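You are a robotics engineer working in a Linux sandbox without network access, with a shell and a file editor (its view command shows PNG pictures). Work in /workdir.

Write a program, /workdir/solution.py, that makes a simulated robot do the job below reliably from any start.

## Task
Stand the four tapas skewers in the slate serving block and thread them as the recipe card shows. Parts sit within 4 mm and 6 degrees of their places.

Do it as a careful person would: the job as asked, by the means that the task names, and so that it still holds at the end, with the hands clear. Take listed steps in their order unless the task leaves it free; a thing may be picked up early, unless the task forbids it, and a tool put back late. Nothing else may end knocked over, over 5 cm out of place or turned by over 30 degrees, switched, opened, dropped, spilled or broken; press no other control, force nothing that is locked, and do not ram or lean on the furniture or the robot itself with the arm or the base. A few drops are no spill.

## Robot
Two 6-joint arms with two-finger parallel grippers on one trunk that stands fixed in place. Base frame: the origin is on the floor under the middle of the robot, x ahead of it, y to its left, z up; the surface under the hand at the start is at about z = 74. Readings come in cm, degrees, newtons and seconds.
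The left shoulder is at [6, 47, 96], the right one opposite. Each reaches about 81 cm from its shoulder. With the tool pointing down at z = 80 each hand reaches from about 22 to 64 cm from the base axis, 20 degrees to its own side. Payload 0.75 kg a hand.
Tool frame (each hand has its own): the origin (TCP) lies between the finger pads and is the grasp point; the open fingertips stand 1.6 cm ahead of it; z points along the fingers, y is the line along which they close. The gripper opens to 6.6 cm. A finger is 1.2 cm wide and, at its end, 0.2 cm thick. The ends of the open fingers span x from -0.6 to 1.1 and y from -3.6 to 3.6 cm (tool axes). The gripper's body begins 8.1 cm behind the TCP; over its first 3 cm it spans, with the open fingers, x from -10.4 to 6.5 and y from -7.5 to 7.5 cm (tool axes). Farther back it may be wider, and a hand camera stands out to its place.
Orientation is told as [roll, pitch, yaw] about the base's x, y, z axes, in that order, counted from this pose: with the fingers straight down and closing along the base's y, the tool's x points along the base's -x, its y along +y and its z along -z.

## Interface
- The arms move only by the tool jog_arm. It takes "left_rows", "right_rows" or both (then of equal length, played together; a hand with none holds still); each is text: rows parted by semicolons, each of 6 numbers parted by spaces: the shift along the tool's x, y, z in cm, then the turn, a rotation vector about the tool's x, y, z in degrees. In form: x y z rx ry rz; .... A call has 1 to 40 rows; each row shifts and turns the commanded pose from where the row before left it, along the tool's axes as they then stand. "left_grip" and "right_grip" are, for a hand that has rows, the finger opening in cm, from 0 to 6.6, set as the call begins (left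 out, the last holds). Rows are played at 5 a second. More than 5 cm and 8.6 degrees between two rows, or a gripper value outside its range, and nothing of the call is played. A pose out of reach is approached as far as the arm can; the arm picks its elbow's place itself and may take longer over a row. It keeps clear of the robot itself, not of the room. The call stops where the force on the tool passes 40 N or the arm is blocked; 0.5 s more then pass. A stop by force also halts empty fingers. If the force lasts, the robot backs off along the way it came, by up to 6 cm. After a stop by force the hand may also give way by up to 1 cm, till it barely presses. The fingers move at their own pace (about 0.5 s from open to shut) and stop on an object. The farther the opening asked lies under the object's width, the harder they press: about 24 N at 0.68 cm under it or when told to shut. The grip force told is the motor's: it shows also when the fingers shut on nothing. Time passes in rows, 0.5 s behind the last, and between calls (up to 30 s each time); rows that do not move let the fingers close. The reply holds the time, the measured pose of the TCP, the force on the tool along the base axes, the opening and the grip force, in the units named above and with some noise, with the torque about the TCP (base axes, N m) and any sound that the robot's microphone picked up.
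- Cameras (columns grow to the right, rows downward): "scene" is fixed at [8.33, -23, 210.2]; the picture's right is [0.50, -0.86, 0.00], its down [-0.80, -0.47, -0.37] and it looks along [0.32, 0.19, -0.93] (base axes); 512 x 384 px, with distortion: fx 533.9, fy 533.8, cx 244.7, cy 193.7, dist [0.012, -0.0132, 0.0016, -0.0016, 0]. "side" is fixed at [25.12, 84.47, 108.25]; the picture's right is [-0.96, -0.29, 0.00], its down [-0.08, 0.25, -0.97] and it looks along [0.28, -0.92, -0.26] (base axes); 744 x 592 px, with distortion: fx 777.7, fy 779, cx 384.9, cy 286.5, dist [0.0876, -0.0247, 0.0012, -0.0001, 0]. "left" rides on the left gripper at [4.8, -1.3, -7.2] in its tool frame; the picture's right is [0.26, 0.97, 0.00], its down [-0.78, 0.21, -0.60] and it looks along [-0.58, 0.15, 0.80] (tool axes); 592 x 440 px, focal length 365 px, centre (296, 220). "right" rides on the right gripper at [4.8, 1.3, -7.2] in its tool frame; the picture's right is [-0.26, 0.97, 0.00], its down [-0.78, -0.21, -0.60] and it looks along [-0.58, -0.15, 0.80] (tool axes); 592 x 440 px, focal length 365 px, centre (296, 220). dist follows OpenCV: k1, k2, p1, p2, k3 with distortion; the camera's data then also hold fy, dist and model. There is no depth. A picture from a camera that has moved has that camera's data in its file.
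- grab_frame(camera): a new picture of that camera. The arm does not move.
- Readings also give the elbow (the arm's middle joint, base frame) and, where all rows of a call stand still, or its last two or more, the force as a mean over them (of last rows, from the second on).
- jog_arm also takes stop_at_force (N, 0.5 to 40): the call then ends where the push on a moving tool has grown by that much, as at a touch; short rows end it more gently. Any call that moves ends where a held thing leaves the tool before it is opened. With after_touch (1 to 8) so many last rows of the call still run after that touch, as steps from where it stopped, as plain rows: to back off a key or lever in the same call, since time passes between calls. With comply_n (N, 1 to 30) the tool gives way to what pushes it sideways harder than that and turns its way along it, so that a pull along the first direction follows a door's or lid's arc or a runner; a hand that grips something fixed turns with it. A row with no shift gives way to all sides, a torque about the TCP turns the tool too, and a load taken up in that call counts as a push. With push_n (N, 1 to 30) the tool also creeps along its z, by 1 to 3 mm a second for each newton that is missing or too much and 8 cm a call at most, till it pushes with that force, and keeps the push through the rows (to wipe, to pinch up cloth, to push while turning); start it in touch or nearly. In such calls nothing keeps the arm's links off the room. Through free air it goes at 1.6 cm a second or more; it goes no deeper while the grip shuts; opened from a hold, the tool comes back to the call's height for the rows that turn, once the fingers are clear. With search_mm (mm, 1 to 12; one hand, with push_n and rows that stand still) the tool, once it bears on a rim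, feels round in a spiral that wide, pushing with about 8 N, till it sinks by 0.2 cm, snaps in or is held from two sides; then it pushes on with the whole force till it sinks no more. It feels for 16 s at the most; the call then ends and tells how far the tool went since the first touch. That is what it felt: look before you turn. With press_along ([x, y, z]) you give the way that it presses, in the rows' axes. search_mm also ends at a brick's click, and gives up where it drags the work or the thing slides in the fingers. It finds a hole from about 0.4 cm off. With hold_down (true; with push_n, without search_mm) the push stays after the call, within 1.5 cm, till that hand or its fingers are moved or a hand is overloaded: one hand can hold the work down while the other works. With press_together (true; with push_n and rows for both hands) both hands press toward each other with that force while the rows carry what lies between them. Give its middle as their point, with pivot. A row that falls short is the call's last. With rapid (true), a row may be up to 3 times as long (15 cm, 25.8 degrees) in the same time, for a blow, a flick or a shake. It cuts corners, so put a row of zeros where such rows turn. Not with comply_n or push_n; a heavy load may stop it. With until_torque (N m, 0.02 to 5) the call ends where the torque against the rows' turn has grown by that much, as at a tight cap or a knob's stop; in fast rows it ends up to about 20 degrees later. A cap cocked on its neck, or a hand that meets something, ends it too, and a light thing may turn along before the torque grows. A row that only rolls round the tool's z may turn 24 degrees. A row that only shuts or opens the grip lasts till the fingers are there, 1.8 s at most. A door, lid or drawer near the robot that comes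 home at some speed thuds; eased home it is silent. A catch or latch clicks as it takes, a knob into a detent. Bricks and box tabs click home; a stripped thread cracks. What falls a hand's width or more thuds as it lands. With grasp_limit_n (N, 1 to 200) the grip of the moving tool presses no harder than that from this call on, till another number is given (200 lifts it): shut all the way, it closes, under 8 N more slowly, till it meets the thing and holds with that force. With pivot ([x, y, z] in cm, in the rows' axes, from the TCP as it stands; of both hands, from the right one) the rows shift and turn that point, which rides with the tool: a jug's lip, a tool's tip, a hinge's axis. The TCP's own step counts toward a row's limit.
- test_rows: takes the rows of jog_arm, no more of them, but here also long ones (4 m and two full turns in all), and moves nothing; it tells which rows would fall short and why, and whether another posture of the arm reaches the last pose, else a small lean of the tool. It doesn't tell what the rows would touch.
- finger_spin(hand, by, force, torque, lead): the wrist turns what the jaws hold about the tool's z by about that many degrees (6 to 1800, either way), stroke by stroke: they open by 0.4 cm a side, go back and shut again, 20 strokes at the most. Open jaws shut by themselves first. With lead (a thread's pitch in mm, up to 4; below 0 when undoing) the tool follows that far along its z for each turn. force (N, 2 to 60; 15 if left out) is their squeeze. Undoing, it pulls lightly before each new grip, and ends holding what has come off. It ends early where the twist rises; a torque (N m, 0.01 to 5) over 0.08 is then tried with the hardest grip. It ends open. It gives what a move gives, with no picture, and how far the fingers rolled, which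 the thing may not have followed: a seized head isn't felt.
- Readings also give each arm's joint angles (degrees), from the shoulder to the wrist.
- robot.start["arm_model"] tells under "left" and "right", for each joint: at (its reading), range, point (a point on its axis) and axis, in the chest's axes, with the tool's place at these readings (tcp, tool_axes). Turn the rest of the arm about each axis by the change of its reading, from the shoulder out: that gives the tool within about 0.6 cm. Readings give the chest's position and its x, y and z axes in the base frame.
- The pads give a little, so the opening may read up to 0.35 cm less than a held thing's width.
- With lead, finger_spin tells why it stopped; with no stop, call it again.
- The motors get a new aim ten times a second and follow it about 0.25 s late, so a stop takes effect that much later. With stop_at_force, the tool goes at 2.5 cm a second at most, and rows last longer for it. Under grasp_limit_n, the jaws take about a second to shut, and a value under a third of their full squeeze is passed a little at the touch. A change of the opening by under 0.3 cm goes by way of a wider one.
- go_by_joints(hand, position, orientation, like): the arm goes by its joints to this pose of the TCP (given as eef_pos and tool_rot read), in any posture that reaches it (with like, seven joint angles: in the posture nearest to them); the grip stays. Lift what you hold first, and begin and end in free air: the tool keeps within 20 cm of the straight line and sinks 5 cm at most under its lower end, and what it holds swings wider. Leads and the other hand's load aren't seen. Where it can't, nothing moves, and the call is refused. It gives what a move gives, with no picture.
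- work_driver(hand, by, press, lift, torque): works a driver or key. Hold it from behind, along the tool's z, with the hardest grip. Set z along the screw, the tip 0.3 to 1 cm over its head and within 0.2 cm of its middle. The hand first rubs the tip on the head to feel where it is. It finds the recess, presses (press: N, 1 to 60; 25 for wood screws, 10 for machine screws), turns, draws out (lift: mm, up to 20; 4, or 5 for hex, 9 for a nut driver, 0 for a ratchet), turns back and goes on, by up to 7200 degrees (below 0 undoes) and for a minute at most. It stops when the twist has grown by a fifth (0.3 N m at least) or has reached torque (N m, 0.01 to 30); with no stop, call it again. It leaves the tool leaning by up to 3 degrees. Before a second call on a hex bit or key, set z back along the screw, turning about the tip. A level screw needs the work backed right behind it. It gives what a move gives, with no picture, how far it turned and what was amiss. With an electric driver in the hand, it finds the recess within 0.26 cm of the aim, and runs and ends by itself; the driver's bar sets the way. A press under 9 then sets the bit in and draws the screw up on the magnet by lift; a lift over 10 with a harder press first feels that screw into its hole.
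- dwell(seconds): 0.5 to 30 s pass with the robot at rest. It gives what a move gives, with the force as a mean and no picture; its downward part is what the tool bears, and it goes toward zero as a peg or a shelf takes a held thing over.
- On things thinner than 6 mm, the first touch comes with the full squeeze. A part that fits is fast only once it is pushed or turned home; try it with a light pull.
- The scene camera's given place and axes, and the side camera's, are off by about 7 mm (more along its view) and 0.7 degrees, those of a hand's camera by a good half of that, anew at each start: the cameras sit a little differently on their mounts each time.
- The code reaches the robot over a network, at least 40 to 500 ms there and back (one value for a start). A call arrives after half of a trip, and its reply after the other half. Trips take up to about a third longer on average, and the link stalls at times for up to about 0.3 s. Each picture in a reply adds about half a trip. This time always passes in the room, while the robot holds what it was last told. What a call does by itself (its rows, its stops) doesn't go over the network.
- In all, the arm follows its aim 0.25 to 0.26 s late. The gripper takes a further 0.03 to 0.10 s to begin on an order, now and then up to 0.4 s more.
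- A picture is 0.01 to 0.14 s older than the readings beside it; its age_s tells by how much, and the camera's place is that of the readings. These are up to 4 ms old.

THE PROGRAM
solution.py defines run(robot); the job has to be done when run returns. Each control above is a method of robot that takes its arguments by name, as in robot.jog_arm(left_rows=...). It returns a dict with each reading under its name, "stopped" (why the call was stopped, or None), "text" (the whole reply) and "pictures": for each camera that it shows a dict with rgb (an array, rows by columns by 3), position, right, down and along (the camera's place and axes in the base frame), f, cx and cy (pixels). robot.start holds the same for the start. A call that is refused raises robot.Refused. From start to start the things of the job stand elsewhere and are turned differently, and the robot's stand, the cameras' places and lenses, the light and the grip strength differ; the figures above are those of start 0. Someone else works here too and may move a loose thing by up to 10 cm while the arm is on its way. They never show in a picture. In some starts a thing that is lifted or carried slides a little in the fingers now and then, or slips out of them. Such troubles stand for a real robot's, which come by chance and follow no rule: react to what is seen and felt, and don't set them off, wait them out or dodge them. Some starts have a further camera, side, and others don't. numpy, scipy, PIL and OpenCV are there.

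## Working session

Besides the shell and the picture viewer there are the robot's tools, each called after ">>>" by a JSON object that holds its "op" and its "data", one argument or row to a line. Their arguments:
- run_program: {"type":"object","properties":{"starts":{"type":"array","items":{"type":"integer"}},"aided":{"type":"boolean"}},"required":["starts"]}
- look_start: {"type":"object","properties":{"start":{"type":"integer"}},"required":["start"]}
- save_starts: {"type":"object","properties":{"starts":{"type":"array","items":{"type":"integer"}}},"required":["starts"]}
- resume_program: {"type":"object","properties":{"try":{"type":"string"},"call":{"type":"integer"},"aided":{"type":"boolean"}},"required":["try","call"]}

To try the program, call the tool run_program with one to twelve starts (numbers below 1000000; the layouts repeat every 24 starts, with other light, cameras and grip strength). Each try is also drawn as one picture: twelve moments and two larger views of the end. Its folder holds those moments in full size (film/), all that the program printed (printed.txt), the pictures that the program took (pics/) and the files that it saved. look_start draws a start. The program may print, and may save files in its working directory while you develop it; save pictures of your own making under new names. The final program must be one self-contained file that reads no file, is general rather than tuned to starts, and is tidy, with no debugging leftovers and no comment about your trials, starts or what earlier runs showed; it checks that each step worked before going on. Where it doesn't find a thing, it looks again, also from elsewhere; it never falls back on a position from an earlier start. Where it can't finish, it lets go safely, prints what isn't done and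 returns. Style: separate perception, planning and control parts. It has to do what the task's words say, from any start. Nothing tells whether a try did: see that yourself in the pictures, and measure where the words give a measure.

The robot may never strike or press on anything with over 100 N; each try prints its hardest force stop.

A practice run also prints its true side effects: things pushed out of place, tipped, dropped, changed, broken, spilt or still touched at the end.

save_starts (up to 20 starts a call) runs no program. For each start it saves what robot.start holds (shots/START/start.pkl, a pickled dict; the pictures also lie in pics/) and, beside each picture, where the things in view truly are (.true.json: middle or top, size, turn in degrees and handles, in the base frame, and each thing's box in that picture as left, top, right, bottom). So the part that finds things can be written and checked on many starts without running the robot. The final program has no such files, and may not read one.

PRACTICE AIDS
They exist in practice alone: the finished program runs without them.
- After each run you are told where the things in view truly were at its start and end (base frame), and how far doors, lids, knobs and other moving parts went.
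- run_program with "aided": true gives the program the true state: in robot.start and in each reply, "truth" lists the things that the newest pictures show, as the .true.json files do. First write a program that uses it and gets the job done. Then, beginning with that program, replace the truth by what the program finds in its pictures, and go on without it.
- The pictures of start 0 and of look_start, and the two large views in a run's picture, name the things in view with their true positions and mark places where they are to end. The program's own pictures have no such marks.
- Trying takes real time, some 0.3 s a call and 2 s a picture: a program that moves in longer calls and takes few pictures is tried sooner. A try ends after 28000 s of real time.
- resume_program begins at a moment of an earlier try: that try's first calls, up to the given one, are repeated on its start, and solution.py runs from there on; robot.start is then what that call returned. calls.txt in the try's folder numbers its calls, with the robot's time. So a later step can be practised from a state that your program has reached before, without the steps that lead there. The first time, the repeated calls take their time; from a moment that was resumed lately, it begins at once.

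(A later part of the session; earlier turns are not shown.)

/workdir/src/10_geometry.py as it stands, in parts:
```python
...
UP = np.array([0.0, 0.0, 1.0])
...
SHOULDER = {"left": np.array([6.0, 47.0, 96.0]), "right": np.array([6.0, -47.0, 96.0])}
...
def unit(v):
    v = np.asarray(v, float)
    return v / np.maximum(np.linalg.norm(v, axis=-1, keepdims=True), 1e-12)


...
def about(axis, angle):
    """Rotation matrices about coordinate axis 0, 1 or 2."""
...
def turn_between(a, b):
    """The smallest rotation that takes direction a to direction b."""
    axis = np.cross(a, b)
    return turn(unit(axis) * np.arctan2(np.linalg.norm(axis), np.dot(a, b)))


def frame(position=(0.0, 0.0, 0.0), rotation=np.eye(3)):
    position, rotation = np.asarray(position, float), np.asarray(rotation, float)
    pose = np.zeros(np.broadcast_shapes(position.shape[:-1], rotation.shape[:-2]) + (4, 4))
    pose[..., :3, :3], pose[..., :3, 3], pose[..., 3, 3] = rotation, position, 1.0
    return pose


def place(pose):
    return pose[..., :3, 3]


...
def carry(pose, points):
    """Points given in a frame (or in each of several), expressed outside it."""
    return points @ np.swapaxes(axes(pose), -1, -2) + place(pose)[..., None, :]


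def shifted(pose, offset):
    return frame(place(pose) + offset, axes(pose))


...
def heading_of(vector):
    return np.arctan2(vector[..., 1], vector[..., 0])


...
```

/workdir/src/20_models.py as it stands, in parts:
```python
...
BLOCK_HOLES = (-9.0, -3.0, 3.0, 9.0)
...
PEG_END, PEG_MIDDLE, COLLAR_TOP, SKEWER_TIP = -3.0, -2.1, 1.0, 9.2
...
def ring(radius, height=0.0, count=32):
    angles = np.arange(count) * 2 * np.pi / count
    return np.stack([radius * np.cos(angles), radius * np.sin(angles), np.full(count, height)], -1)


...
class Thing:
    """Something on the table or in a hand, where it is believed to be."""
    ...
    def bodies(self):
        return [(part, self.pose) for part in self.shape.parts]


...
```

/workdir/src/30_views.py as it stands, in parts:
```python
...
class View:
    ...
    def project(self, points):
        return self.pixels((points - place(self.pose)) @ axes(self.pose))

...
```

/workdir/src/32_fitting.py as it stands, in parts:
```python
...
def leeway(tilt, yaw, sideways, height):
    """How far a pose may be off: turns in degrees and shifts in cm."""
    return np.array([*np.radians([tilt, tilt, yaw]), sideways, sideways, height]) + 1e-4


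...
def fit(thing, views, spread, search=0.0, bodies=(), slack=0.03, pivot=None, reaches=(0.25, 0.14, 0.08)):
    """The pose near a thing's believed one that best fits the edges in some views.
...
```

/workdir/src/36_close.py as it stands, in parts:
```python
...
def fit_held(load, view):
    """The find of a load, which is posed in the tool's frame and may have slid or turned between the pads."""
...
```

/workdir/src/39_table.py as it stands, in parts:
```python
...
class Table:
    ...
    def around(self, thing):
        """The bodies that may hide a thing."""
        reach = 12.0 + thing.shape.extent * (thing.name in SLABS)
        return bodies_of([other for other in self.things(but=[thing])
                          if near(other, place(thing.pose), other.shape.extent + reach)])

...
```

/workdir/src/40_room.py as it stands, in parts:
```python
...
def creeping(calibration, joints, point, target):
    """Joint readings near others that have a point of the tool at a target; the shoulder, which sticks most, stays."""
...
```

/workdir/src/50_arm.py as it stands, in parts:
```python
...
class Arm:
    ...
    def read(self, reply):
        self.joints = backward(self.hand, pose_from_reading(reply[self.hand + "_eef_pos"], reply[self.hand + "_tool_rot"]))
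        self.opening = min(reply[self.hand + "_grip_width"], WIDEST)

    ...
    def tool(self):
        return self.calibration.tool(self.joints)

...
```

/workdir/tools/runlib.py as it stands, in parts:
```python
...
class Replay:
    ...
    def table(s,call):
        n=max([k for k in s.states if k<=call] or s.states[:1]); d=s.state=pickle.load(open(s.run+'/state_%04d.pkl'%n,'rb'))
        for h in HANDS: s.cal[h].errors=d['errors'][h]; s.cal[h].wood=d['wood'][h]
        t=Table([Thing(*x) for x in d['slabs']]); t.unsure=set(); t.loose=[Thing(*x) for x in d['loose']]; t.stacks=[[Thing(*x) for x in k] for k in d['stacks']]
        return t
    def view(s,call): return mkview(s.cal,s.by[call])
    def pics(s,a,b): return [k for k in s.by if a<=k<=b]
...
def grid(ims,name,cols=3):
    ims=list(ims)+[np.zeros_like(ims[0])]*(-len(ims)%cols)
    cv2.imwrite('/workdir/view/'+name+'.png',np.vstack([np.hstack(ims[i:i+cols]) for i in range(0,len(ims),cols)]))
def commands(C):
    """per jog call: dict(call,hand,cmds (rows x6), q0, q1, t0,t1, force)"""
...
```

```bash
cd /workdir; for s in 36 24 29 39; do echo "#### $s"; grep -E "===|step|enter|!!!|held|hole" runs/018_start$s/notes.txt | cut -c1-140 | awk '/step/{printf "%s ", $3":"$4" "$5" "$6" "$7; next}{print}' | grep -E "===|enter|!!!" | cut -c1-330; done
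```

```text
#### 36
73 === right skewer [ 58.96 -17.26  77.84] t0 h0 -> 1 cost 5.0 lean 40 drop 0.0 open 3.0
0.3:[0.18 0.13 0.38]  0.0:[0.08 0.05 0.3 ] -0.3:[0.19 0.03 0.25]  -0.6:[0.3 0.2 0.49]  -0.85:[0.12 0.17 0.29]  109  enter True 0.13/0.08 0.24/0.04 0.20/0.03 0.06/0.21 0.22/0.38 0.09/0.30 0.19/0.25 0.36/0.49 0.21/0.29 None
115 === right skewer [ 54.76 -17.19  77.83] t0 h0 -> [ 26.   -14.    74.69] cost 18.8 lean 45 drop 0.0 open 3.0
137 === left skewer [ 26.1  -13.98  74.71] t88 h90 -> 0 cost 7.0 lean 35 drop 0.0 open 3.8
0.3:[ 0.04 0.01 -0.15] 0.0:[ 0.07 -0.01 0.05] -0.3:[ 0.1 -0.03 0.13] -0.6:[ 0.04 -0.03 0.08] -0.85:[-0.02 -0.03 -0. ] 174  enter True 0.32/0.43 0.12/-0.22 0.16/-0.02 0.12/0.31 0.19/0.32 0.04/-0.15 0.07/0.05 0.10/0.13 0.04/0.08 0.03/-0.00 None
180 === right skewer [ 50.54 -17.1   77.84] t0 h0 -> 2 cost 3.2 lean 25 drop 0.0 open 3.0
0.3:[-0.13 -0.13 -0.19]  0.0:[-0.19 -0.19 -0.23]  -0.3:[-0.16 -0.23 -0.41]  -0.6:[-0.08 -0.15 -0.04]  -0.85:[ 0.02 -0.04 0.18] 217  enter True 0.09/0.14 0.12/0.20 0.12/0.16 0.08/0.14 0.18/-0.19 0.27/-0.23 0.28/-0.41 0.17/-0.04 0.04/0.18 None
223 === right skewer [ 46.32 -17.03  77.86] t0 h0 -> 3 cost 3.0 lean 25 drop 0.0 open 3.0
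0.3:[-0.03 -0.05 -0.05]  0.0:[ 0.02 -0.12 -0.08] -0.3:[ 0.01 -0.06 -0.03] -0.6:[-0.03 -0.01 -0.13]  -0.85:[ 0.01 -0. -0.02] 258  enter True 0.07/0.15 0.14/-0.09 0.09/-0.05 0.08/0.12 0.06/-0.05 0.12/-0.08 0.06/-0.03 0.03/-0.13 0.01/-0.02 None
#### 24
71 === right skewer [ 51.78 -17.43  77.83] t0 h0 -> 1 cost 11.7 lean 55 drop 0.0 open 3.0
0.3:[ 0.01 -0.15 -0.1 0.0:[0.02 0.1 0.32]  -0.3:[0.03 0.14 0.3 ] -0.6:[0.1 0.2 0.63]  -0.85:[0.21 0.26 0.85]  107  enter False 0.16/0.36 0.26/-0.46 0.26/-0.51 0.06/0.11 0.15/-0.10 0.11/0.32 0.14/0.30 0.22/0.63 0.33/0.85 None
0.3:[-0.08 0.12 0.1 ] 0.0:[-0.07 0.25 0.21]  -0.3:[-0. 0.2 0.35]  128 !!! Setback the right arm fell short of its way
139 === right skewer [ 51.79 -17.35  77.88] t1 h0 -> 1 cost 7.8 lean 1 drop 0.0 open 1.3
0.3:[-0.09 -0.01 -0.07]  0.0:[-0.02 -0.13 -0.15]  -0.3:[ 0.1 -0.02 0.23] -0.6:[0.21 0.19 0.58]  -0.85:[0.25 0.34 0.83]  161  enter False 0.11/-0.26 0.04/0.01 0.09/-0.07 0.13/-0.15 0.11/0.23 0.28/0.58 0.42/0.83 None
0.3:[-0.01 0.1 0.24]  0.0:[-0.11 0.08 -0.04]  -0.3:[0.03 0.07 0.12]  -0.6:[0.03 0.05 0.09]  -0.85:[0.02 0.05 0.18]  190  enter True 0.04/-0.02 0.14/0.37 0.06/-0.15 0.11/0.24 0.14/-0.04 0.08/0.12 0.06/0.09 0.06/0.18 None
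196 === right skewer [ 47.58 -17.13  77.83] t0 h0 -> 2 cost 7.3 lean 45 drop 0.0 open 3.0
0.3:[ 0.13 -0.04 0.11] 0.0:[ 0.19 -0.04 0.14] -0.3:[ 0.2 -0.01 0.45] -0.6:[0.29 0.11 0.69]  -0.85:[0.13 0.14 0.5 ] 232  enter True 0.21/0.29 0.06/0.01 0.14/0.11 0.20/0.14 0.20/0.45 0.31/0.69 0.20/0.50 None
238 === right skewer [ 55.97 -17.74  77.85] t0 h0 -> 3 cost 5.6 lean 40 drop 0.0 open 3.0
0.3:[0.17 0.18 0.48]  0.0:[ 0.03 0.08 -0.06] -0.3:[0.09 0.11 0.27]  -0.6:[0.24 0.25 0.48]  -0.85:[0.3 0.28 0.74]  275  enter False 0.11/-0.27 0.09/-0.03 0.09/-0.03 0.09/0.04 0.10/0.06 0.24/0.48 0.09/-0.06 0.14/0.27 0.34/0.48 0.41/0.74 None
0.3:[ 0.1 -0.07 0.09] 0.0:[0.05 0.05 0.18]  -0.3:[0.16 0.14 0.54]  -0.6:[0.24 0.17 0.59]  -0.85:[0.4 0.29 0.81]  300  enter False 0.09/-0.24 0.08/0.24 0.16/-0.30 0.12/-0.26 0.12/-0.04 0.12/0.09 0.07/0.18 0.21/0.54 0.29/0.59 0.49/0.81 None
0.3:[ 0.01 -0.07 -0.25] 0.0:[ 0.03 -0.06 -0.1 -0.3:[-0.02 -0.08 -0.12]  -0.6:[-0.01 -0.08 -0.14]  -0.85:[-0.03 -0.04 -0.22]  325  enter True 0.15/0.35 0.14/-0.04 0.13/0.25 0.11/0.11 0.01/0.06 0.07/-0.25 0.06/-0.10 0.08/-0.12 0.09/-0.14 0.05/-0.22 None
331 === left skewer [ 43.38 -16.82  77.8 ] t0 h0 -> 0 cost 9.5 lean 50 drop 0.0 open 3.0
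0.3:[0.06 0.06 0.05]  0.0:[-0.01 0.06 0.04]  -0.3:[-0.11 -0. -0.16]  -0.6:[0.01 0.03 0.11]  -0.85:[-0.06 0.02 -0.1 ] 366  enter True 0.17/0.26 0.30/0.31 0.07/-0.18 0.09/0.05 0.06/0.04 0.11/-0.16 0.03/0.11 0.07/-0.10 None
#### 29
75 === right manchego [61.87 -2.68 75.01] t0 h5 -> [26.  0. 75.] cost 20.3 lean 41 drop 0.0 open 3.5
96 === right skewer [ 58.15 -14.46  77.85] t0 h0 -> 0 cost 9.3 lean 50 drop 0.0 open 3.0
0.3:[ 0.16 -0.1 -0.04] 0.0:[-0.06 0.28 0.14]  -0.3:[0.02 0.37 0.4 ] -0.6:[0.09 0.45 0.7 ] -0.85:[0.14 0.48 0.97]  131  enter False 0.17/-0.37 0.12/0.11 0.15/0.26 0.04/-0.11 0.19/-0.04 0.29/0.14 0.37/0.40 0.46/0.70 0.50/0.97 None
0.3:[0.06 0.04 0.31]  0.0:[ 0.06 -0.03 0.11] -0.3:[0.09 0.1 0.31]  -0.6:[0.2 0.22 0.62]  -0.85:[0.27 0.27 0.84]  154  enter False 0.17/-0.41 0.12/0.15 0.06/0.05 0.08/0.31 0.07/0.11 0.13/0.31 0.29/0.62 0.38/0.84 None
0.3:[-0.24 -0. -0.31]  0.0:[-0.12 -0.06 -0.24]  -0.3:[-0.21 -0.06 -0.27]  -0.6:[-0.22 -0.08 -0.37]  -0.85:[-0.2 -0.07 -0.28]  179  enter True 0.05/-0.18 0.11/0.03 0.17/0.05 0.09/0.23 0.14/0.07 0.24/-0.31 0.13/-0.24 0.21/-0.27 0.23/-0.37 0.21/-0.28 None
185 === right skewer [ 49.85 -15.74  77.85] t0 h0 -> 1 cost 5.3 lean 40 drop 0.0 open 3.0
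0.3:[-0.03 -0. 0.06]  0.0:[-0.08 0.03 0.04]  -0.3:[-0.02 -0.06 -0.25]  -0.6:[-0.03 -0.03 -0.08]  -0.85:[-0.02 0.02 -0.02]  218  enter True 0.11/-0.17 0.01/0.11 0.03/0.06 0.08/0.04 0.06/-0.25 0.04/-0.08 0.03/-0.02 None
224 === right skewer [ 45.71 -16.38  77.83] t0 h0 -> 2 cost 3.3 lean 25 drop 0.0 open 3.0
0.3:[0.03 0.11 0.17]  0.0:[-0.01 0.04 0.26]  -0.3:[-0.02 -0.1 -0.27]  -0.6:[-0.02 -0.02 -0.17]  -0.85:[-0.01 -0.07 -0.17]  258  enter True 0.20/-0.13 0.14/0.03 0.06/-0.04 0.11/0.17 0.04/0.26 0.11/-0.27 0.03/-0.17 0.08/-0.17 None
264 === right skewer [ 54.01 -15.1   77.84] t0 h0 -> 3 cost 2.5 lean 25 drop 0.0 open 3.0
0.3:[-0.01 0.03 0.15]  0.0:[-0.02 0.05 0.07]  -0.3:[-0.01 0.04 0.04]  -0.6:[-0.01 -0.04 -0.04]  -0.85:[-0. -0.03 0. ] 298  enter True 0.15/-0.00 0.12/0.11 0.05/0.01 0.04/0.15 0.06/0.07 0.05/0.04 0.04/-0.04 0.03/0.00 None
#### 39
74 === left skewer [ 53.98 -11.07  77.83] t0 h0 -> 3 cost 22.6 lean 55 drop 0.0 open 2.0
0.3:[-0.08 -0.05 -0.02]  0.0:[-0.12 0.14 -0.23]  -0.3:[-0.14 0.02 -0.13]  -0.6:[-0.08 0.05 -0.01]  -0.85:[-0.13 0.03 -0.26]  110  enter True 0.56/0.73 0.17/-0.18 0.10/-0.09 0.37/0.70 0.35/0.71 0.10/-0.02 0.18/-0.23 0.14/-0.13 0.09/-0.01 0.13/-0.26 None
116 === right skewer [ 58.18 -10.62  77.86] t0 h0 -> [ 26.   -14.    74.69] cost 19.8 lean 45 drop 0.0 open 3.0
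139 === left skewer [ 26.07 -14.12  74.74] t87 h90 -> 2 cost 7.1 lean 40 drop 0.0 open 3.8
0.3:[-0.08 -0.01 -0.15]  0.0:[-0.04 0.02 -0.07]  -0.3:[-0.12 0.04 -0.2 ] -0.6:[-0.02 -0.04 0.08]  -0.85:[-0.06 -0.03 -0.09]  176  enter True 0.27/0.41 0.12/-0.01 0.14/-0.10 0.21/0.33 0.17/0.18 0.08/-0.15 0.05/-0.07 0.12/-0.20 0.04/0.08 0.07/-0.09 None
182 === right skewer [ 62.37 -10.16  77.87] t0 h0 -> [ 26.   -14.    74.69] cost 19.4 lean 45 drop 0.0 open 3.0
206 === left skewer [ 25.95 -13.9   74.71] t89 h90 -> 1 cost 6.6 lean 35 drop 0.0 open 3.8
0.3:[-0.08 -0.34 0.13]  0.0:[-0.12 -0.27 0.04]  -0.3:[ 0.07 -0.28 0.3 -0.6:[ 0.27 -0.26 0.58] -0.85:[ 0.52 -0.21 0.75] 243  enter False 0.24/-0.13 0.20/-0.22 0.23/-0.21 0.13/0.18 0.23/0.13 0.35/0.13 0.29/0.04 0.29/0.30 0.37/0.58 0.56/0.75 None
250 !!! Rethink
250 === left skewer [ 25.96 -13.7   74.73] t90 h89 -> [26.    0.   74.69] cost 13.7 lean 56 drop 0.0 open 1.3
260 === left skewer [25.94 -0.17 74.7 ] t89 h45 -> 1 cost 6.8 lean 35 drop 0.0 open 3.5
0.3:[ 0.04 -0.03 0.11] 0.0:[ 0.01 -0.04 0.07] -0.3:[-0.03 0.01 -0. ] -0.6:[ 0.02 -0.03 0.1 -0.85:[ 0.03 -0.01 0.15] 293  enter True 0.12/-0.19 0.04/-0.00 0.05/0.11 0.04/0.07 0.03/-0.00 0.03/0.10 0.03/0.15 None
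299 === right skewer [66.56 -9.7  77.8 ] t0 h0 -> [ 26.   -14.    74.69] cost 18.9 lean 45 drop 0.0 open 3.0
312 !!! Rethink
312 === NONE
312 === lay down
327 === right skewer [ 49.29 -28.61  74.93] t88 h-0 -> [26.    0.   74.69] cost 26.3 lean 20 drop 0.0 open 3.3
331 !!! Setback the skewer is not where it was
341 === right skewer [ 47.13 -28.69  75.09] t86 h-1 -> [26.    0.   74.69] cost 21.0 lean 15 drop 0.0 open 2.7
345 !!! Setback the skewer is not where it was
454 === NONE
504 === right skewer [ 51.29 -23.56  75.93] t87 h-42 -> [ 26.   -14.    74.69] cost 13.5 lean 5 drop 0.0 open 3.5
525 === left skewer [ 26.14 -13.93  74.71] t88 h89 -> 0 cost 6.3 lean 35 drop 0.0 open 3.5
526 !!! Setback the left arm found no free way
533 === left skewer [ 26.04 -13.96  74.69] t89 h90 -> 0 cost 7.0 lean 40 drop 0.0 open 3.8
0.3:[-0.09 -0.04 0.04]  0.0:[ 0.03 -0.09 0.24] -0.3:[-0.03 0.09 -0.14]  -0.6:[0.02 0.04 0.12]  -0.85:[-0.02 0.08 0.01]  568  enter True 0.16/0.09 0.08/-0.12 0.10/0.04 0.10/0.24 0.09/-0.14 0.04/0.12 0.08/0.01 None
```

```bash
cd /workdir; cat > tools/t_mouth.py <<'E'
from runlib import *
import re
run=sys.argv[1]; R=Replay(run); N=open(R.run+'/notes.txt').read().split('\n'); ims=[]
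for i,l in enumerate(N):
    if 'MOUTH' not in l: continue
    k=int(l.split()[0]); nums=[float(x) for x in re.findall(r'-?\d+\.\d+(?:e-?\d+)?',l.replace('float64',''))]; mouth,end=np.array(nums[:3]),np.array(nums[3:6]); hole=int(l.split()[-1])
    held=[x for x in N[:i] if ' held ' in x][-1]; hk=int(held.split()[0])
    p=np.array(re.findall(r'\[([^\]]*)\]',held)[0].split(),float); ax=unit(np.array(re.findall(r'\[([^\]]*)\]',held)[1].split(),float))
    T=R.table(k); blk=T.block; ks=[hk]+[c for c in R.pics(k-7,k+10) if c>hk]
    print('call',k,'hole',hole)
    load=Thing('skewer',frame(p,turn_between(UP,ax))); row=[]
    for c in ks:
        v=R.view(c); f=fit_held(load,v); load=f.thing
        v.screens+=Thing('skewer',v.tool@load.pose).bodies()
        b0=Thing('block',shifted(blk.pose,mouth-carry(blk.pose,np.array([[BLOCK_HOLES[hole],0,3.4]]))[0]))
        fb=fit(b0,[v],leeway(0.0,0.3,0.3,0.0),0.3,T.around(blk),0.0); h=carry(fb.pose,np.array([[BLOCK_HOLES[hole],0,3.4]]))[0]
        e=carry(v.tool@load.pose,np.array([[0,0,PEG_END]]))[0]; ek=carry(v.tool,end[None])[0]
        Rs=about(2,heading_of(mouth-place(v.pose))); el=np.degrees(np.arcsin(unit(place(v.pose)-mouth)[2]))
        print('  ',c,'kin',(ek-mouth)@Rs,'seen',(e-h)@Rs,'hole moved',(h-mouth)@Rs,'peg moved',(e-ek)@Rs,'q %.2f %.2f el %.0f'%(f.merit,fb.edges,el))
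        px=v.project(mouth[None])[0]; im=cv2.imread(R.by[c]['file']); z=2
        im=cv2.resize(im,None,fx=z,fy=z,interpolation=cv2.INTER_CUBIC)
        for pt in v.project(ring(0.77,0,24)+h): cv2.circle(im,tuple(((pt+.5)*z).astype(int)),1,(0,0,255),-1)
        for pt in v.project(carry(v.tool@load.pose,ring(0.31,PEG_END,16))): cv2.circle(im,tuple(((pt+.5)*z).astype(int)),1,(0,255,0),-1)
        x,y=(px*z).astype(int); row.append(cv2.copyMakeBorder(im,100,100,100,100,0)[y+20:y+180,x+20:x+180])
    ims+=(row+[np.zeros_like(row[0])]*8)[:8]
grid(ims,'mouth',8)
E
./py tools/t_mouth.py 018_start24
```

```text
call 97 hole 1
   90 kin [-0.12  0.16  0.51] seen [-0.15  0.21  0.5 ] hole moved [ 0.01 -0.05 -0.  ] peg moved [-0.02 -0.   -0.01] q 0.95 0.86 el 23
   93 kin [ 0.09 -0.13  1.36] seen [ 0.09 -0.1   1.36] hole moved [-0.04 -0.03 -0.  ] peg moved [-0.04  0.    0.  ] q 0.94 0.87 el 31
   97 kin [0.03 0.05 0.71] seen [-0.08  0.06  0.74] hole moved [ 0.04 -0.01 -0.  ] peg moved [-0.06  0.    0.03] q 0.94 0.91 el 27
   99 kin [-0.12 -0.09  0.2 ] seen [-0.12 -0.05  0.2 ] hole moved [-0.02 -0.04 -0.  ] peg moved [-0.02  0.   -0.  ] q 0.95 0.87 el 25
   101 kin [0.1  0.05 0.32] seen [0.07 0.1  0.31] hole moved [ 0.02 -0.05 -0.  ] peg moved [-0.  0. -0.] q 0.95 0.88 el 25
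   103 kin [ 0.13  0.06 -0.  ] seen [ 0.16  0.11 -0.01] hole moved [ 0.03 -0.05 -0.  ] peg moved [ 0.06  0.   -0.01] q 0.96 0.86 el 24
   105 kin [0.22 0.04 0.03] seen [0.31 0.11 0.03] hole moved [ 0.   -0.06 -0.  ] peg moved [0.09 0.   0.  ] q 0.95 0.87 el 24
   107 kin [ 0.33 -0.01 -0.  ] seen [ 0.29  0.09 -0.  ] hole moved [ 0.01 -0.08 -0.  ] peg moved [-0.04  0.02  0.  ] q 0.96 0.86 el 23
call 121 hole 1
   114 kin [-0.01 -0.37  1.49] seen [-0.05 -0.28  1.49] hole moved [ 0.01 -0.09 -0.  ] peg moved [-0.02 -0.   -0.  ] q 0.95 0.91 el 31
   117 kin [-0.03  0.07  0.96] seen [-0.05  0.08  0.96] hole moved [ 0.03 -0.02 -0.  ] peg moved [ 0.02 -0.   -0.  ] q 0.95 0.88 el 28
   121 kin [-0.    0.05  0.59] seen [-0.    0.05  0.59] hole moved [ 0.01 -0.01 -0.  ] peg moved [ 0.01 -0.   -0.  ] q 0.96 0.91 el 25
   123 kin [0.03 0.14 0.4 ] seen [0.05 0.19 0.4 ] hole moved [ 0.   -0.05 -0.  ] peg moved [ 0.02 -0.   -0.  ] q 0.96 0.89 el 24
   125 kin [0.11 0.23 0.21] seen [0.05 0.28 0.2 ] hole moved [ 0.01 -0.05 -0.  ] peg moved [-0.05 -0.01 -0.01] q 0.94 0.88 el 22
   127 kin [0.13 0.15 0.05] seen [-0.05  0.2   0.  ] hole moved [-0.03 -0.06 -0.  ] peg moved [-0.21 -0.01 -0.04] q 0.92 0.89 el 20
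call 151 hole 1
   146 kin [ 0.13 -0.14  1.24] seen [ 0.13 -0.12  1.24] hole moved [ 0.02 -0.01 -0.  ] peg moved [ 0.02 -0.   -0.  ] q 0.95 0.89 el 28
   149 kin [-0.04  0.11  0.74] seen [0.   0.14 0.74] hole moved [-0.02 -0.03 -0.  ] peg moved [ 0.02 -0.   -0.  ] q 0.96 0.87 el 28
   151 kin [ 0.01 -0.03  0.61] seen [0.05 0.02 0.61] hole moved [-0.01 -0.06 -0.  ] peg moved [ 0.03 -0.   -0.  ] q 0.96 0.89 el 28
   153 kin [-0.06  0.06  0.23] seen [0.01 0.13 0.23] hole moved [-0.   -0.07 -0.  ] peg moved [ 0.07 -0.   -0.  ] q 0.96 0.89 el 26
   155 kin [-0.11 -0.06 -0.15] seen [-0.1   0.05 -0.15] hole moved [-0.01 -0.11 -0.  ] peg moved [ 0.01 -0.   -0.  ] q 0.96 0.87 el 24
   157 kin [ 0.05 -0.09 -0.07] seen [ 0.11 -0.01 -0.08] hole moved [ 0.   -0.09 -0.  ] peg moved [ 0.06 -0.   -0.01] q 0.96 0.88 el 24
   159 kin [ 0.28 -0.04 -0.02] seen [ 0.23  0.04 -0.02] hole moved [-0.02 -0.09 -0.  ] peg moved [-0.07 -0.01 -0.  ] q 0.96 0.88 el 24
   161 kin [ 0.42  0.02 -0.02] seen [ 0.18  0.08 -0.01] hole moved [ 0.02 -0.09 -0.  ] peg moved [-0.22 -0.03  0.01] q 0.96 0.88 el 23
call 180 hole 1
   174 kin [ 0.1  -0.12  1.5 ] seen [0.13 0.02 1.5 ] hole moved [-0.05 -0.14 -0.  ] peg moved [-0.02 -0.   -0.  ] q 0.96 0.87 el 26
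   177 kin [0.03 0.03 0.98] seen [-0.02  0.08  0.98] hole moved [ 0.01 -0.05 -0.  ] peg moved [-0.03 -0.   -0.  ] q 0.95 0.87 el 25
   180 kin [-0.05 -0.03  0.45] seen [-0.05 -0.05  0.45] hole moved [-0.02  0.02 -0.  ] peg moved [-0.01 -0.    0.  ] q 0.94 0.86 el 22
   182 kin [0.08 0.07 0.54] seen [0.04 0.08 0.54] hole moved [ 0.02 -0.01 -0.  ] peg moved [-0.02 -0.    0.  ] q 0.94 0.88 el 22
   184 kin [-0.    0.14 -0.04] seen [-0.11  0.16 -0.06] hole moved [ 0.   -0.02 -0.  ] peg moved [-0.1  -0.01 -0.02] q 0.94 0.89 el 19
   186 kin [ 0.07  0.01 -0.18] seen [ 0.02  0.05 -0.18] hole moved [-0.   -0.05 -0.  ] peg moved [-0.05 -0.01 -0.01] q 0.95 0.86 el 19
   188 kin [ 0.06  0.   -0.51] seen [ 0.01  0.06 -0.5 ] hole moved [ 0.01 -0.06 -0.  ] peg moved [-0.03 -0.    0.01] q 0.91 0.83 el 17
   190 kin [ 0.06  0.02 -0.67] seen [ 0.06  0.06 -0.66] hole moved [ 0.02 -0.05 -0.  ] peg moved [ 0.03 -0.    0.01] q 0.88 0.80 el 16
call 222 hole 2
   217 kin [ 0.37 -0.41  2.02] seen [ 0.37 -0.39  2.03] hole moved [-0.02 -0.01  0.  ] peg moved [-0.01  0.    0.01] q 0.94 0.90 el 79
   220 kin [ 0.2  -0.06  1.29] seen [ 0.21 -0.05  1.29] hole moved [ 0.01 -0.01  0.  ] peg moved [ 0.02 -0.    0.01] q 0.94 0.93 el 78
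   222 kin [0.03 0.05 0.61] seen [0.05 0.04 0.62] hole moved [0.   0.01 0.  ] peg moved [ 0.02 -0.    0.01] q 0.96 0.92 el 77
   224 kin [ 0.   -0.14  0.41] seen [-0.16 -0.17  0.37] hole moved [0.05 0.01 0.  ] peg moved [-0.11 -0.02 -0.04] q 0.94 0.93 el 76
   226 kin [ 0.02 -0.2   0.14] seen [-0.12 -0.21  0.08] hole moved [ 0.05 -0.01  0.  ] peg moved [-0.09 -0.02 -0.06] q 0.94 0.92 el 76
   228 kin [ 0.05 -0.2   0.15] seen [-0.11 -0.2   0.07] hole moved [ 0.03 -0.01  0.  ] peg moved [-0.13 -0.01 -0.08] q 0.94 0.91 el 76
   230 kin [ 0.2  -0.23  0.09] seen [-0.02 -0.16 -0.02] hole moved [ 0.02 -0.    0.  ] peg moved [-0.2   0.07 -0.11] q 0.95 0.92 el 75
   232 kin [ 0.19 -0.06 -0.35] seen [-0.1  -0.01 -0.48] hole moved [0.04 0.02 0.  ] peg moved [-0.25  0.08 -0.12] q 0.96 0.94 el 74
call 265 hole 3
   257 kin [0.19 0.12 1.7 ] seen [0.21 0.13 1.7 ] hole moved [-0.01 -0.01  0.  ] peg moved [ 0.01 -0.   -0.  ] q 0.96 0.90 el 43
   260 kin [-0.07 -0.08  0.73] seen [-0.1  -0.08  0.72] hole moved [ 0.02 -0.01  0.  ] peg moved [-0.01 -0.01 -0.  ] q 0.96 0.92 el 39
   265 kin [0.1  0.04 0.66] seen [0.11 0.01 0.65] hole moved [0.01 0.02 0.  ] peg moved [ 0.02 -0.01 -0.01] q 0.96 0.91 el 38
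   267 kin [0.22 0.1  0.78] seen [0.21 0.12 0.77] hole moved [ 0.04 -0.03  0.  ] peg moved [ 0.04 -0.01 -0.01] q 0.97 0.92 el 38
   269 kin [ 0.06  0.06 -0.06] seen [-0.11  0.05 -0.05] hole moved [ 0.03 -0.    0.  ] peg moved [-0.14 -0.01  0.01] q 0.94 0.89 el 34
   271 kin [ 0.12  0.07 -0.03] seen [-0.17  0.06  0.  ] hole moved [ 0.03 -0.    0.  ] peg moved [-0.26 -0.01  0.03] q 0.93 0.89 el 35
   273 kin [ 0.32  0.14 -0.12] seen [-0.04  0.05 -0.08] hole moved [-0.    0.01  0.  ] peg moved [-0.36 -0.07  0.04] q 0.93 0.90 el 34
   275 kin [ 0.39  0.14 -0.11] seen [-0.1   0.06 -0.06] hole moved [-0.    0.01  0.  ] peg moved [-0.49 -0.07  0.06] q 0.95 0.90 el 34
call 290 hole 3
   282 kin [-0.14 -0.01  1.63] seen [-0.13 -0.01  1.64] hole moved [-0.02 -0.01  0.  ] peg moved [-0.01 -0.    0.  ] q 0.97 0.91 el 41
   285 kin [-0.04 -0.08  0.76] seen [-0.1  -0.06  0.77] hole moved [ 0.01 -0.02  0.  ] peg moved [-0.04 -0.    0.01] q 0.95 0.90 el 38
   290 kin [ 0.   -0.12  0.56] seen [-0.08 -0.1   0.57] hole moved [ 0.01 -0.02  0.  ] peg moved [-0.08 -0.    0.02] q 0.94 0.91 el 37
   292 kin [ 0.05 -0.11  0.39] seen [ 0.05 -0.1   0.39] hole moved [ 0.02 -0.02  0.  ] peg moved [ 0.01 -0.01  0.  ] q 0.96 0.89 el 36
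   294 kin [0.07 0.01 0.18] seen [0.04 0.   0.18] hole moved [0.03 0.   0.  ] peg moved [-0.   -0.01 -0.  ] q 0.96 0.91 el 35
   296 kin [0.21 0.03 0.24] seen [0.19 0.04 0.24] hole moved [ 0.06 -0.02  0.  ] peg moved [ 0.04 -0.01 -0.  ] q 0.95 0.90 el 35
   298 kin [ 0.29  0.02 -0.01] seen [ 0.21  0.02 -0.01] hole moved [ 0.04 -0.01  0.  ] peg moved [-0.04 -0.01  0.  ] q 0.96 0.92 el 34
   300 kin [ 0.49  0.03 -0.04] seen [ 0.37  0.04 -0.04] hole moved [ 0.05 -0.03  0.  ] peg moved [-0.08 -0.02 -0.  ] q 0.95 0.91 el 33
call 315 hole 3
   307 kin [-0.69 -0.08  0.75] seen [-0.57 -0.09  0.76] hole moved [-0.14  0.    0.  ] peg moved [-0.02 -0.    0.01] q 0.96 0.92 el 36
   310 kin [0.15 0.04 1.35] seen [0.22 0.08 1.36] hole moved [-0.11 -0.04  0.  ] peg moved [-0.03 -0.    0.01] q 0.97 0.90 el 36
   315 kin [ 0.   -0.01  0.66] seen [0.06 0.04 0.66] hole moved [-0.09 -0.05  0.  ] peg moved [-0.03 -0.    0.01] q 0.95 0.91 el 33
   317 kin [-0.01 -0.07  0.05] seen [-0.01 -0.05  0.05] hole moved [-0.03 -0.02  0.  ] peg moved [-0.03 -0.    0.  ] q 0.95 0.87 el 30
   319 kin [ 0.02 -0.06 -0.1 ] seen [-0.02 -0.06 -0.08] hole moved [-0.16 -0.02 -0.  ] peg moved [-0.19 -0.02  0.02] q 0.95 0.91 el 29
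   321 kin [-0.04 -0.08 -0.42] seen [ 0.15 -0.06 -0.41] hole moved [-0.13 -0.04  0.  ] peg moved [ 0.06 -0.03  0.01] q 0.92 0.85 el 27
   323 kin [-0.03 -0.08 -0.74] seen [ 0.06 -0.04 -0.73] hole moved [-0.11 -0.07  0.  ] peg moved [-0.02 -0.03  0.01] q 0.89 0.90 el 25
   325 kin [-0.04 -0.04 -1.07] seen [ 0.02 -0.04 -1.06] hole moved [-0.14 -0.02  0.  ] peg moved [-0.08 -0.02  0.01] q 0.86 0.92 el 24
call 356 hole 0
   350 kin [-0.29 -0.09  1.66] seen [-0.33 -0.08  1.67] hole moved [-0.   -0.02 -0.  ] peg moved [-0.05  0.    0.01] q 0.93 0.92 el 32
   353 kin [0.14 0.11 1.26] seen [-0.03  0.1   1.27] hole moved [0.07 0.01 0.  ] peg moved [-0.1  -0.    0.01] q 0.91 0.88 el 29
   356 kin [-0.06 -0.04  0.42] seen [-0.18 -0.03  0.43] hole moved [ 0.01 -0.01 -0.  ] peg moved [-0.11 -0.    0.02] q 0.92 0.91 el 25
   358 kin [-0.06  0.07  0.35] seen [-0.12  0.09  0.36] hole moved [ 0.04 -0.02  0.  ] peg moved [-0.02 -0.    0.01] q 0.92 0.93 el 25
   360 kin [-0.06 -0.    0.04] seen [-0.31 -0.01  0.06] hole moved [ 0.05 -0.    0.  ] peg moved [-0.19 -0.    0.02] q 0.93 0.91 el 24
   362 kin [-0.01 -0.11 -0.46] seen [-0.27 -0.11 -0.44] hole moved [ 0.05 -0.01  0.  ] peg moved [-0.22 -0.    0.02] q 0.87 0.89 el 22
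   364 kin [-0.03  0.01 -0.49] seen [-0.33 -0.01 -0.48] hole moved [0.06 0.01 0.  ] peg moved [-0.25 -0.01  0.01] q 0.87 0.91 el 22
   366 kin [-0.03 -0.06 -0.95] seen [-0.38 -0.07 -0.93] hole moved [ 0.06 -0.    0.  ] peg moved [-0.29 -0.01  0.01] q 0.85 0.91 el 20Traceback (most recent call last):
  File "/workdir/tools/t_mouth.py", line 26, in <module>
    grid(ims,'mouth',8)
    ~~~~^^^^^^^^^^^^^^^
  File "/workdir/tools/runlib.py", line 59, in grid
    cv2.imwrite('/workdir/view/'+name+'.png',np.vstack([np.hstack(ims[i:i+cols]) for i in range(0,len(ims),cols)]))
                                                        ~~~~~~~~~^^^^^^^^^^^^^^^
    return _nx.concatenate(arrs, 1, dtype=dtype, casting=casting)
           ~~~~~~~~~~~~~~~^^^^^^^^^^^^^^^^^^^^^^^^^^^^^^^^^^^^^^^
ValueError: all the input array dimensions except for the concatenation axis must match exactly, but along dimension 0, the array at index 0 has size 0 and the array at index 1 has size 160
```

```bash
cd /workdir; cat > tools/t_steps.py <<'E'
from runlib import *
import re
rows=[]
for run in ('018_start24','018_start29','018_start36','018_start39'):
    R=Replay(run); N=open(R.run+'/notes.txt').read().split('\n'); cs={c['call']:c for c in commands(R.C)}
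    for i,l in enumerate(N):
        if 'MOUTH' not in l: continue
        k=int(l.split()[0]); nums=[float(x) for x in re.findall(r'-?\d+\.\d+(?:e-?\d+)?',l.replace('float64',''))]; mouth,end=np.array(nums[:3]),np.array(nums[3:6]); R.table(k)
        ok=[x for x in N[i:] if ' enter ' in x or '!!!' in x][0].split()[2]=='True'
        print(run,k,ok)
        for j,down in enumerate((0.3,0.0,-0.3,-0.6,-0.85)):
            c=cs.get(k+1+2*j)
            if c is None or (j and not ok): break
            cal=R.cal[c['hand']]; want=creeping(cal,c['q0'],end,mouth+down*UP)
            Rr=about(2,heading_of(mouth-SHOULDER[c['hand']])); P=carry(cal.tool(c['q1']+1e-4*np.eye(7,6,-1)),end[None])[:,0]; J=((P[1:]-P[0])/1e-4)@Rr
            e=c['q1']-want
            print('   want',np.degrees(want-c['q0'])[:5],'dcmd',np.degrees(c['cmds'][-1]-c['c0'])[:5],'got',np.degrees(c['q1']-c['q0'])[:5],'err rtz',e@J,'p%.0f'%np.degrees(c['q1'][4]))
            rows.append(np.r_[(e[:,None]*J).ravel(),c['q1'][4]])
        print('     J',np.radians(J[:5]).tolist().__repr__()[:0],*[np.radians(J[m]) for m in range(5)])
r=np.array(rows); 
for s in (r[:,-1]<np.radians(40),r[:,-1]>=np.radians(40)):
    print(s.sum()); print(np.sqrt((r[s,:-1]**2).mean(0)).reshape(6,3).T, np.sqrt((r[s,:-1].reshape(-1,6,3).sum(1)**2).mean(0)))
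E
./py tools/t_steps.py > /tmp/o.txt; sed -n 1,48p /tmp/o.txt; tail -8 /tmp/o.txt
```

```text
018_start24 97 False
   want [ 0.21  0.01  0.82 -0.01 -1.37] dcmd [ 0.21  0.1   1.73 -0.04 -1.29] got [ 0.03 -0.01  0.96  0.41 -1.05] err rtz [-0.1  -0.11 -0.09] p24
     J  [0.   1.31 0.  ] [-0.31  0.03 -1.31] [-0.43  0.03 -0.78] [0.05 0.16 0.1 ] [-0.24  0.27 -0.18]
018_start24 121 False
   want [ 0.22  0.03  0.97 -0.   -1.88] dcmd [ 0.22  0.11  1.19  0.71 -1.88] got [ 0.35 -0.04  0.98 -0.03 -1.99] err rtz [0.04 0.14 0.1 ] p9
     J  [-0.    1.31  0.  ] [-0.31  0.01 -1.31] [-0.45  0.01 -0.8 ] [0.01 0.11 0.03] [-0.23  0.19 -0.27]
018_start24 151 False
   want [ 0.21  0.01  0.65 -0.01 -1.05] dcmd [ 0.21  0.03  0.69  0.09 -1.05] got [ 0.25 -0.05  0.79 -0.24 -0.98] err rtz [-0.07  0.06 -0.06] p23
     J  [-0.    1.31  0.  ] [-0.31  0.02 -1.31] [-0.43  0.03 -0.79] [0.04 0.17 0.09] [-0.25  0.25 -0.2 ]
018_start24 180 True
   want [ 0.3   0.01  0.28 -0.   -1.05] dcmd [ 0.3   0.03  0.28  0.06 -1.05] got [ 0.3  -0.1   0.21  0.52 -0.87] err rtz [0.07 0.08 0.24] p19
   want [ 0.47  0.02  0.86 -0.01 -2.01] dcmd [ 0.46 -0.03  0.79  0.5  -1.83] got [ 0.52  0.    1.12  1.53 -1.98] err rtz [-0.02  0.14 -0.04] p17
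   want [ 0.32  0.02  0.45 -0.01 -1.55] dcmd [ 0.37 -0.02  0.72  1.54 -1.52] got [ 0.38  0.04  0.12 -1.22 -1.56] err rtz [0.07 0.02 0.13] p16
   want [ 0.45  0.02  0.7  -0.01 -1.75] dcmd [ 0.52  0.07  0.37 -1.22 -1.76] got [ 0.52  0.01  0.56 -0.52 -1.87] err rtz [0.06 0.01 0.09] p14
   want [ 0.42  0.02  0.59 -0.   -1.59] dcmd [ 0.49  0.01  0.46 -0.52 -1.7 ] got [ 0.35 -0.05  0.5   0.63 -1.28] err rtz [0.06 0.02 0.18] p12
     J  [-0.    1.31  0.  ] [-0.33  0.02 -1.31] [-0.46  0.02 -0.79] [0.03 0.09 0.07] [-0.13  0.37 -0.09]
018_start24 222 True
   want [ 0.03  0.01  0.79 -0.   -1.2 ] dcmd [ 0.04  0.    0.8  -0.01 -1.2 ] got [ 0.02  0.08  0.46 -0.68 -1.05] err rtz [ 0.07 -0.12  0.11] p27
   want [ 0.16  0.01  0.9  -0.   -1.13] dcmd [ 0.16  0.08  0.56 -0.68 -0.98] got [ 0.02  0.11  0.53  0.07 -1.06] err rtz [ 0.12 -0.16  0.14] p26
   want [ 0.18  0.01  0.9  -0.   -1.01] dcmd [ 0.05  0.1   0.54  0.07 -0.93] got [ 0.02 -0.01  0.07 -0.02 -0.17] err rtz [ 0.14 -0.15  0.45] p26
   want [ 0.24  0.02  1.68 -0.01 -2.17] dcmd [ 0.09  0.07  0.85 -0.01 -1.33] got [ 0.14 -0.32  1.42  0.27 -2.35] err rtz [ 0.29 -0.11  0.69] p24
   want [ 0.21  0.03  1.92 -0.01 -2.15] dcmd [ 0.11 -0.29  1.67  0.27 -2.32] got [ 0.22 -0.26  1.82  0.12 -2.32] err rtz [0.19 0.02 0.5 ] p21
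     J  [-0.    1.28  0.  ] [-0.32  0.01 -1.28] [-0.48  0.01 -0.77] [0.02 0.18 0.03] [-0.3   0.09 -0.27]
018_start24 265 False
   want [-0.05  0.01  0.68  0.   -0.69] dcmd [-0.29  0.04  1.14  0.01 -1.5 ] got [-0.02 -0.13  0.26 -0.02 -0.67] err rtz [0.24 0.04 0.49] p31
     J  [-0.    1.26  0.  ] [-0.3  -0.01 -1.25] [-0.48 -0.02 -0.75] [-0.02  0.25 -0.05] [-0.33 -0.1  -0.24]
018_start24 290 False
   want [ 0.12  0.01  0.67 -0.   -1.03] dcmd [ 0.12  0.07  1.32 -0.   -1.3 ] got [ 0.05  0.    0.54 -0.16 -0.94] err rtz [ 0.04 -0.11  0.09] p27
     J  [0.   1.25 0.  ] [-0.31  0.   -1.25] [-0.5   0.01 -0.75] [0.01 0.23 0.01] [-0.33  0.03 -0.25]
018_start24 315 True
   want [-0.21  0.01  0.77  0.01 -1.32] dcmd [-0.21  0.05  0.77  0.02 -1.32] got [-0.23  0.08  1.26 -0.98 -1.85] err rtz [-0.04 -0.06 -0.25] p28
   want [-0.02  0.    0.15  0.   -0.38] dcmd [ 0.03  0.03  0.64 -1.   -0.92] got [-0.04 -0.07  0.7  -1.08 -0.94] err rtz [-0.01 -0.06 -0.11] p27
   want [-0.1   0.01  0.44  0.01 -0.83] dcmd [-0.2  -0.05  0.99 -1.07 -1.39] got [-0.21 -0.3   1.53 -1.15 -1.89] err rtz [-0.07 -0.04 -0.12] p25
   want [-0.19  0.01  0.5   0.01 -1.18] dcmd [-0.3  -0.28  1.58 -1.15 -2.24] got [-0.24 -0.05  0.96 -0.67 -1.59] err rtz [-0.06 -0.06 -0.14] p24
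   want [-0.13  0.01  0.34  0.   -0.89] dcmd [-0.18 -0.06  0.8  -0.68 -1.29] got [-0.13  0.08  0.73 -1.02 -1.29] err rtz [-0.05 -0.01 -0.22] p22
     J  [-0.    1.25  0.  ] [-0.33 -0.03 -1.25] [-0.51 -0.04 -0.74] [-0.05  0.16 -0.09] [-0.26 -0.27 -0.17]
018_start24 356 True
   want [-0.12  0.    0.13  0.01 -0.46] dcmd [-0.49 -0.    0.14 -0.   -0.46] got [-0.01  0.02  0.02 -0.01 -0.33] err rtz [0.02 0.09 0.05] p64
   want [-0.22  0.    0.51  0.02 -0.85] dcmd [-0.12  0.04  0.4   0.01 -0.72] got [-0.13 -0.03  0.55 -0.05 -0.71] err rtz [-0.04  0.05  0.04] p63
   want [-0.23  0.01  0.46  0.02 -0.98] dcmd [-0.13 -0.02  0.5  -0.05 -0.83] got [-0.25  0.02  0.8  -0.17 -1.14] err rtz [-0.09 -0.06 -0.16] p62
   want [-0.07  0.    0.16  0.01 -0.61] dcmd [-0.1   0.01  0.49 -0.19 -0.77] got [ 0.01  0.03 -0.06  0.04 -0.25] err rtz [-0.01  0.03  0.11] p62
   want [-0.2   0.01  0.5   0.02 -0.97] dcmd [-0.12  0.05  0.28  0.05 -0.61] got [-0.2  -0.06  0.87 -0.21 -1.18] err rtz [-0.06 -0.02 -0.1 ] p61
     J  [0.   1.05 0.  ] [-0.33 -0.09 -1.01] [-0.53 -0.15 -0.52] [-0.2   0.16 -0.24] [-0.28 -0.27  0.1 ]
018_start29 121 False
   want [-0.12  0.01  0.65  0.   -1.24] dcmd [-0.44  0.08  0.65  0.01 -1.86] got [-0.32 -0.06  1.06 -0.08 -1.92] err rtz [ 0.02 -0.19 -0.04] p17
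     J  [0.  1.3 0. ] [-0.32 -0.01 -1.3 ] [-0.46 -0.01 -0.78] [-0.02  0.16 -0.04] [-0.27 -0.13 -0.27]
018_start29 144 False
   want [-0.17  0.02  0.85  0.   -1.34] dcmd [-0.37  0.07  0.86 -0.07 -1.34] got [-0.07 -0.04  0.28  0.05 -0.51] err rtz [ 0.07 -0.02  0.31] p15
59
[[0.   0.03 0.17 0.03 0.1  0.01]
 [0.1  0.   0.01 0.09 0.07 0.03]
 [0.   0.11 0.27 0.05 0.07 0.  ]] [0.11 0.08 0.23]
29
[[0.   0.02 0.18 0.02 0.13 0.  ]
 [0.08 0.   0.03 0.03 0.05 0.  ]
 [0.   0.06 0.21 0.03 0.05 0.  ]] [0.1  0.08 0.16]
```

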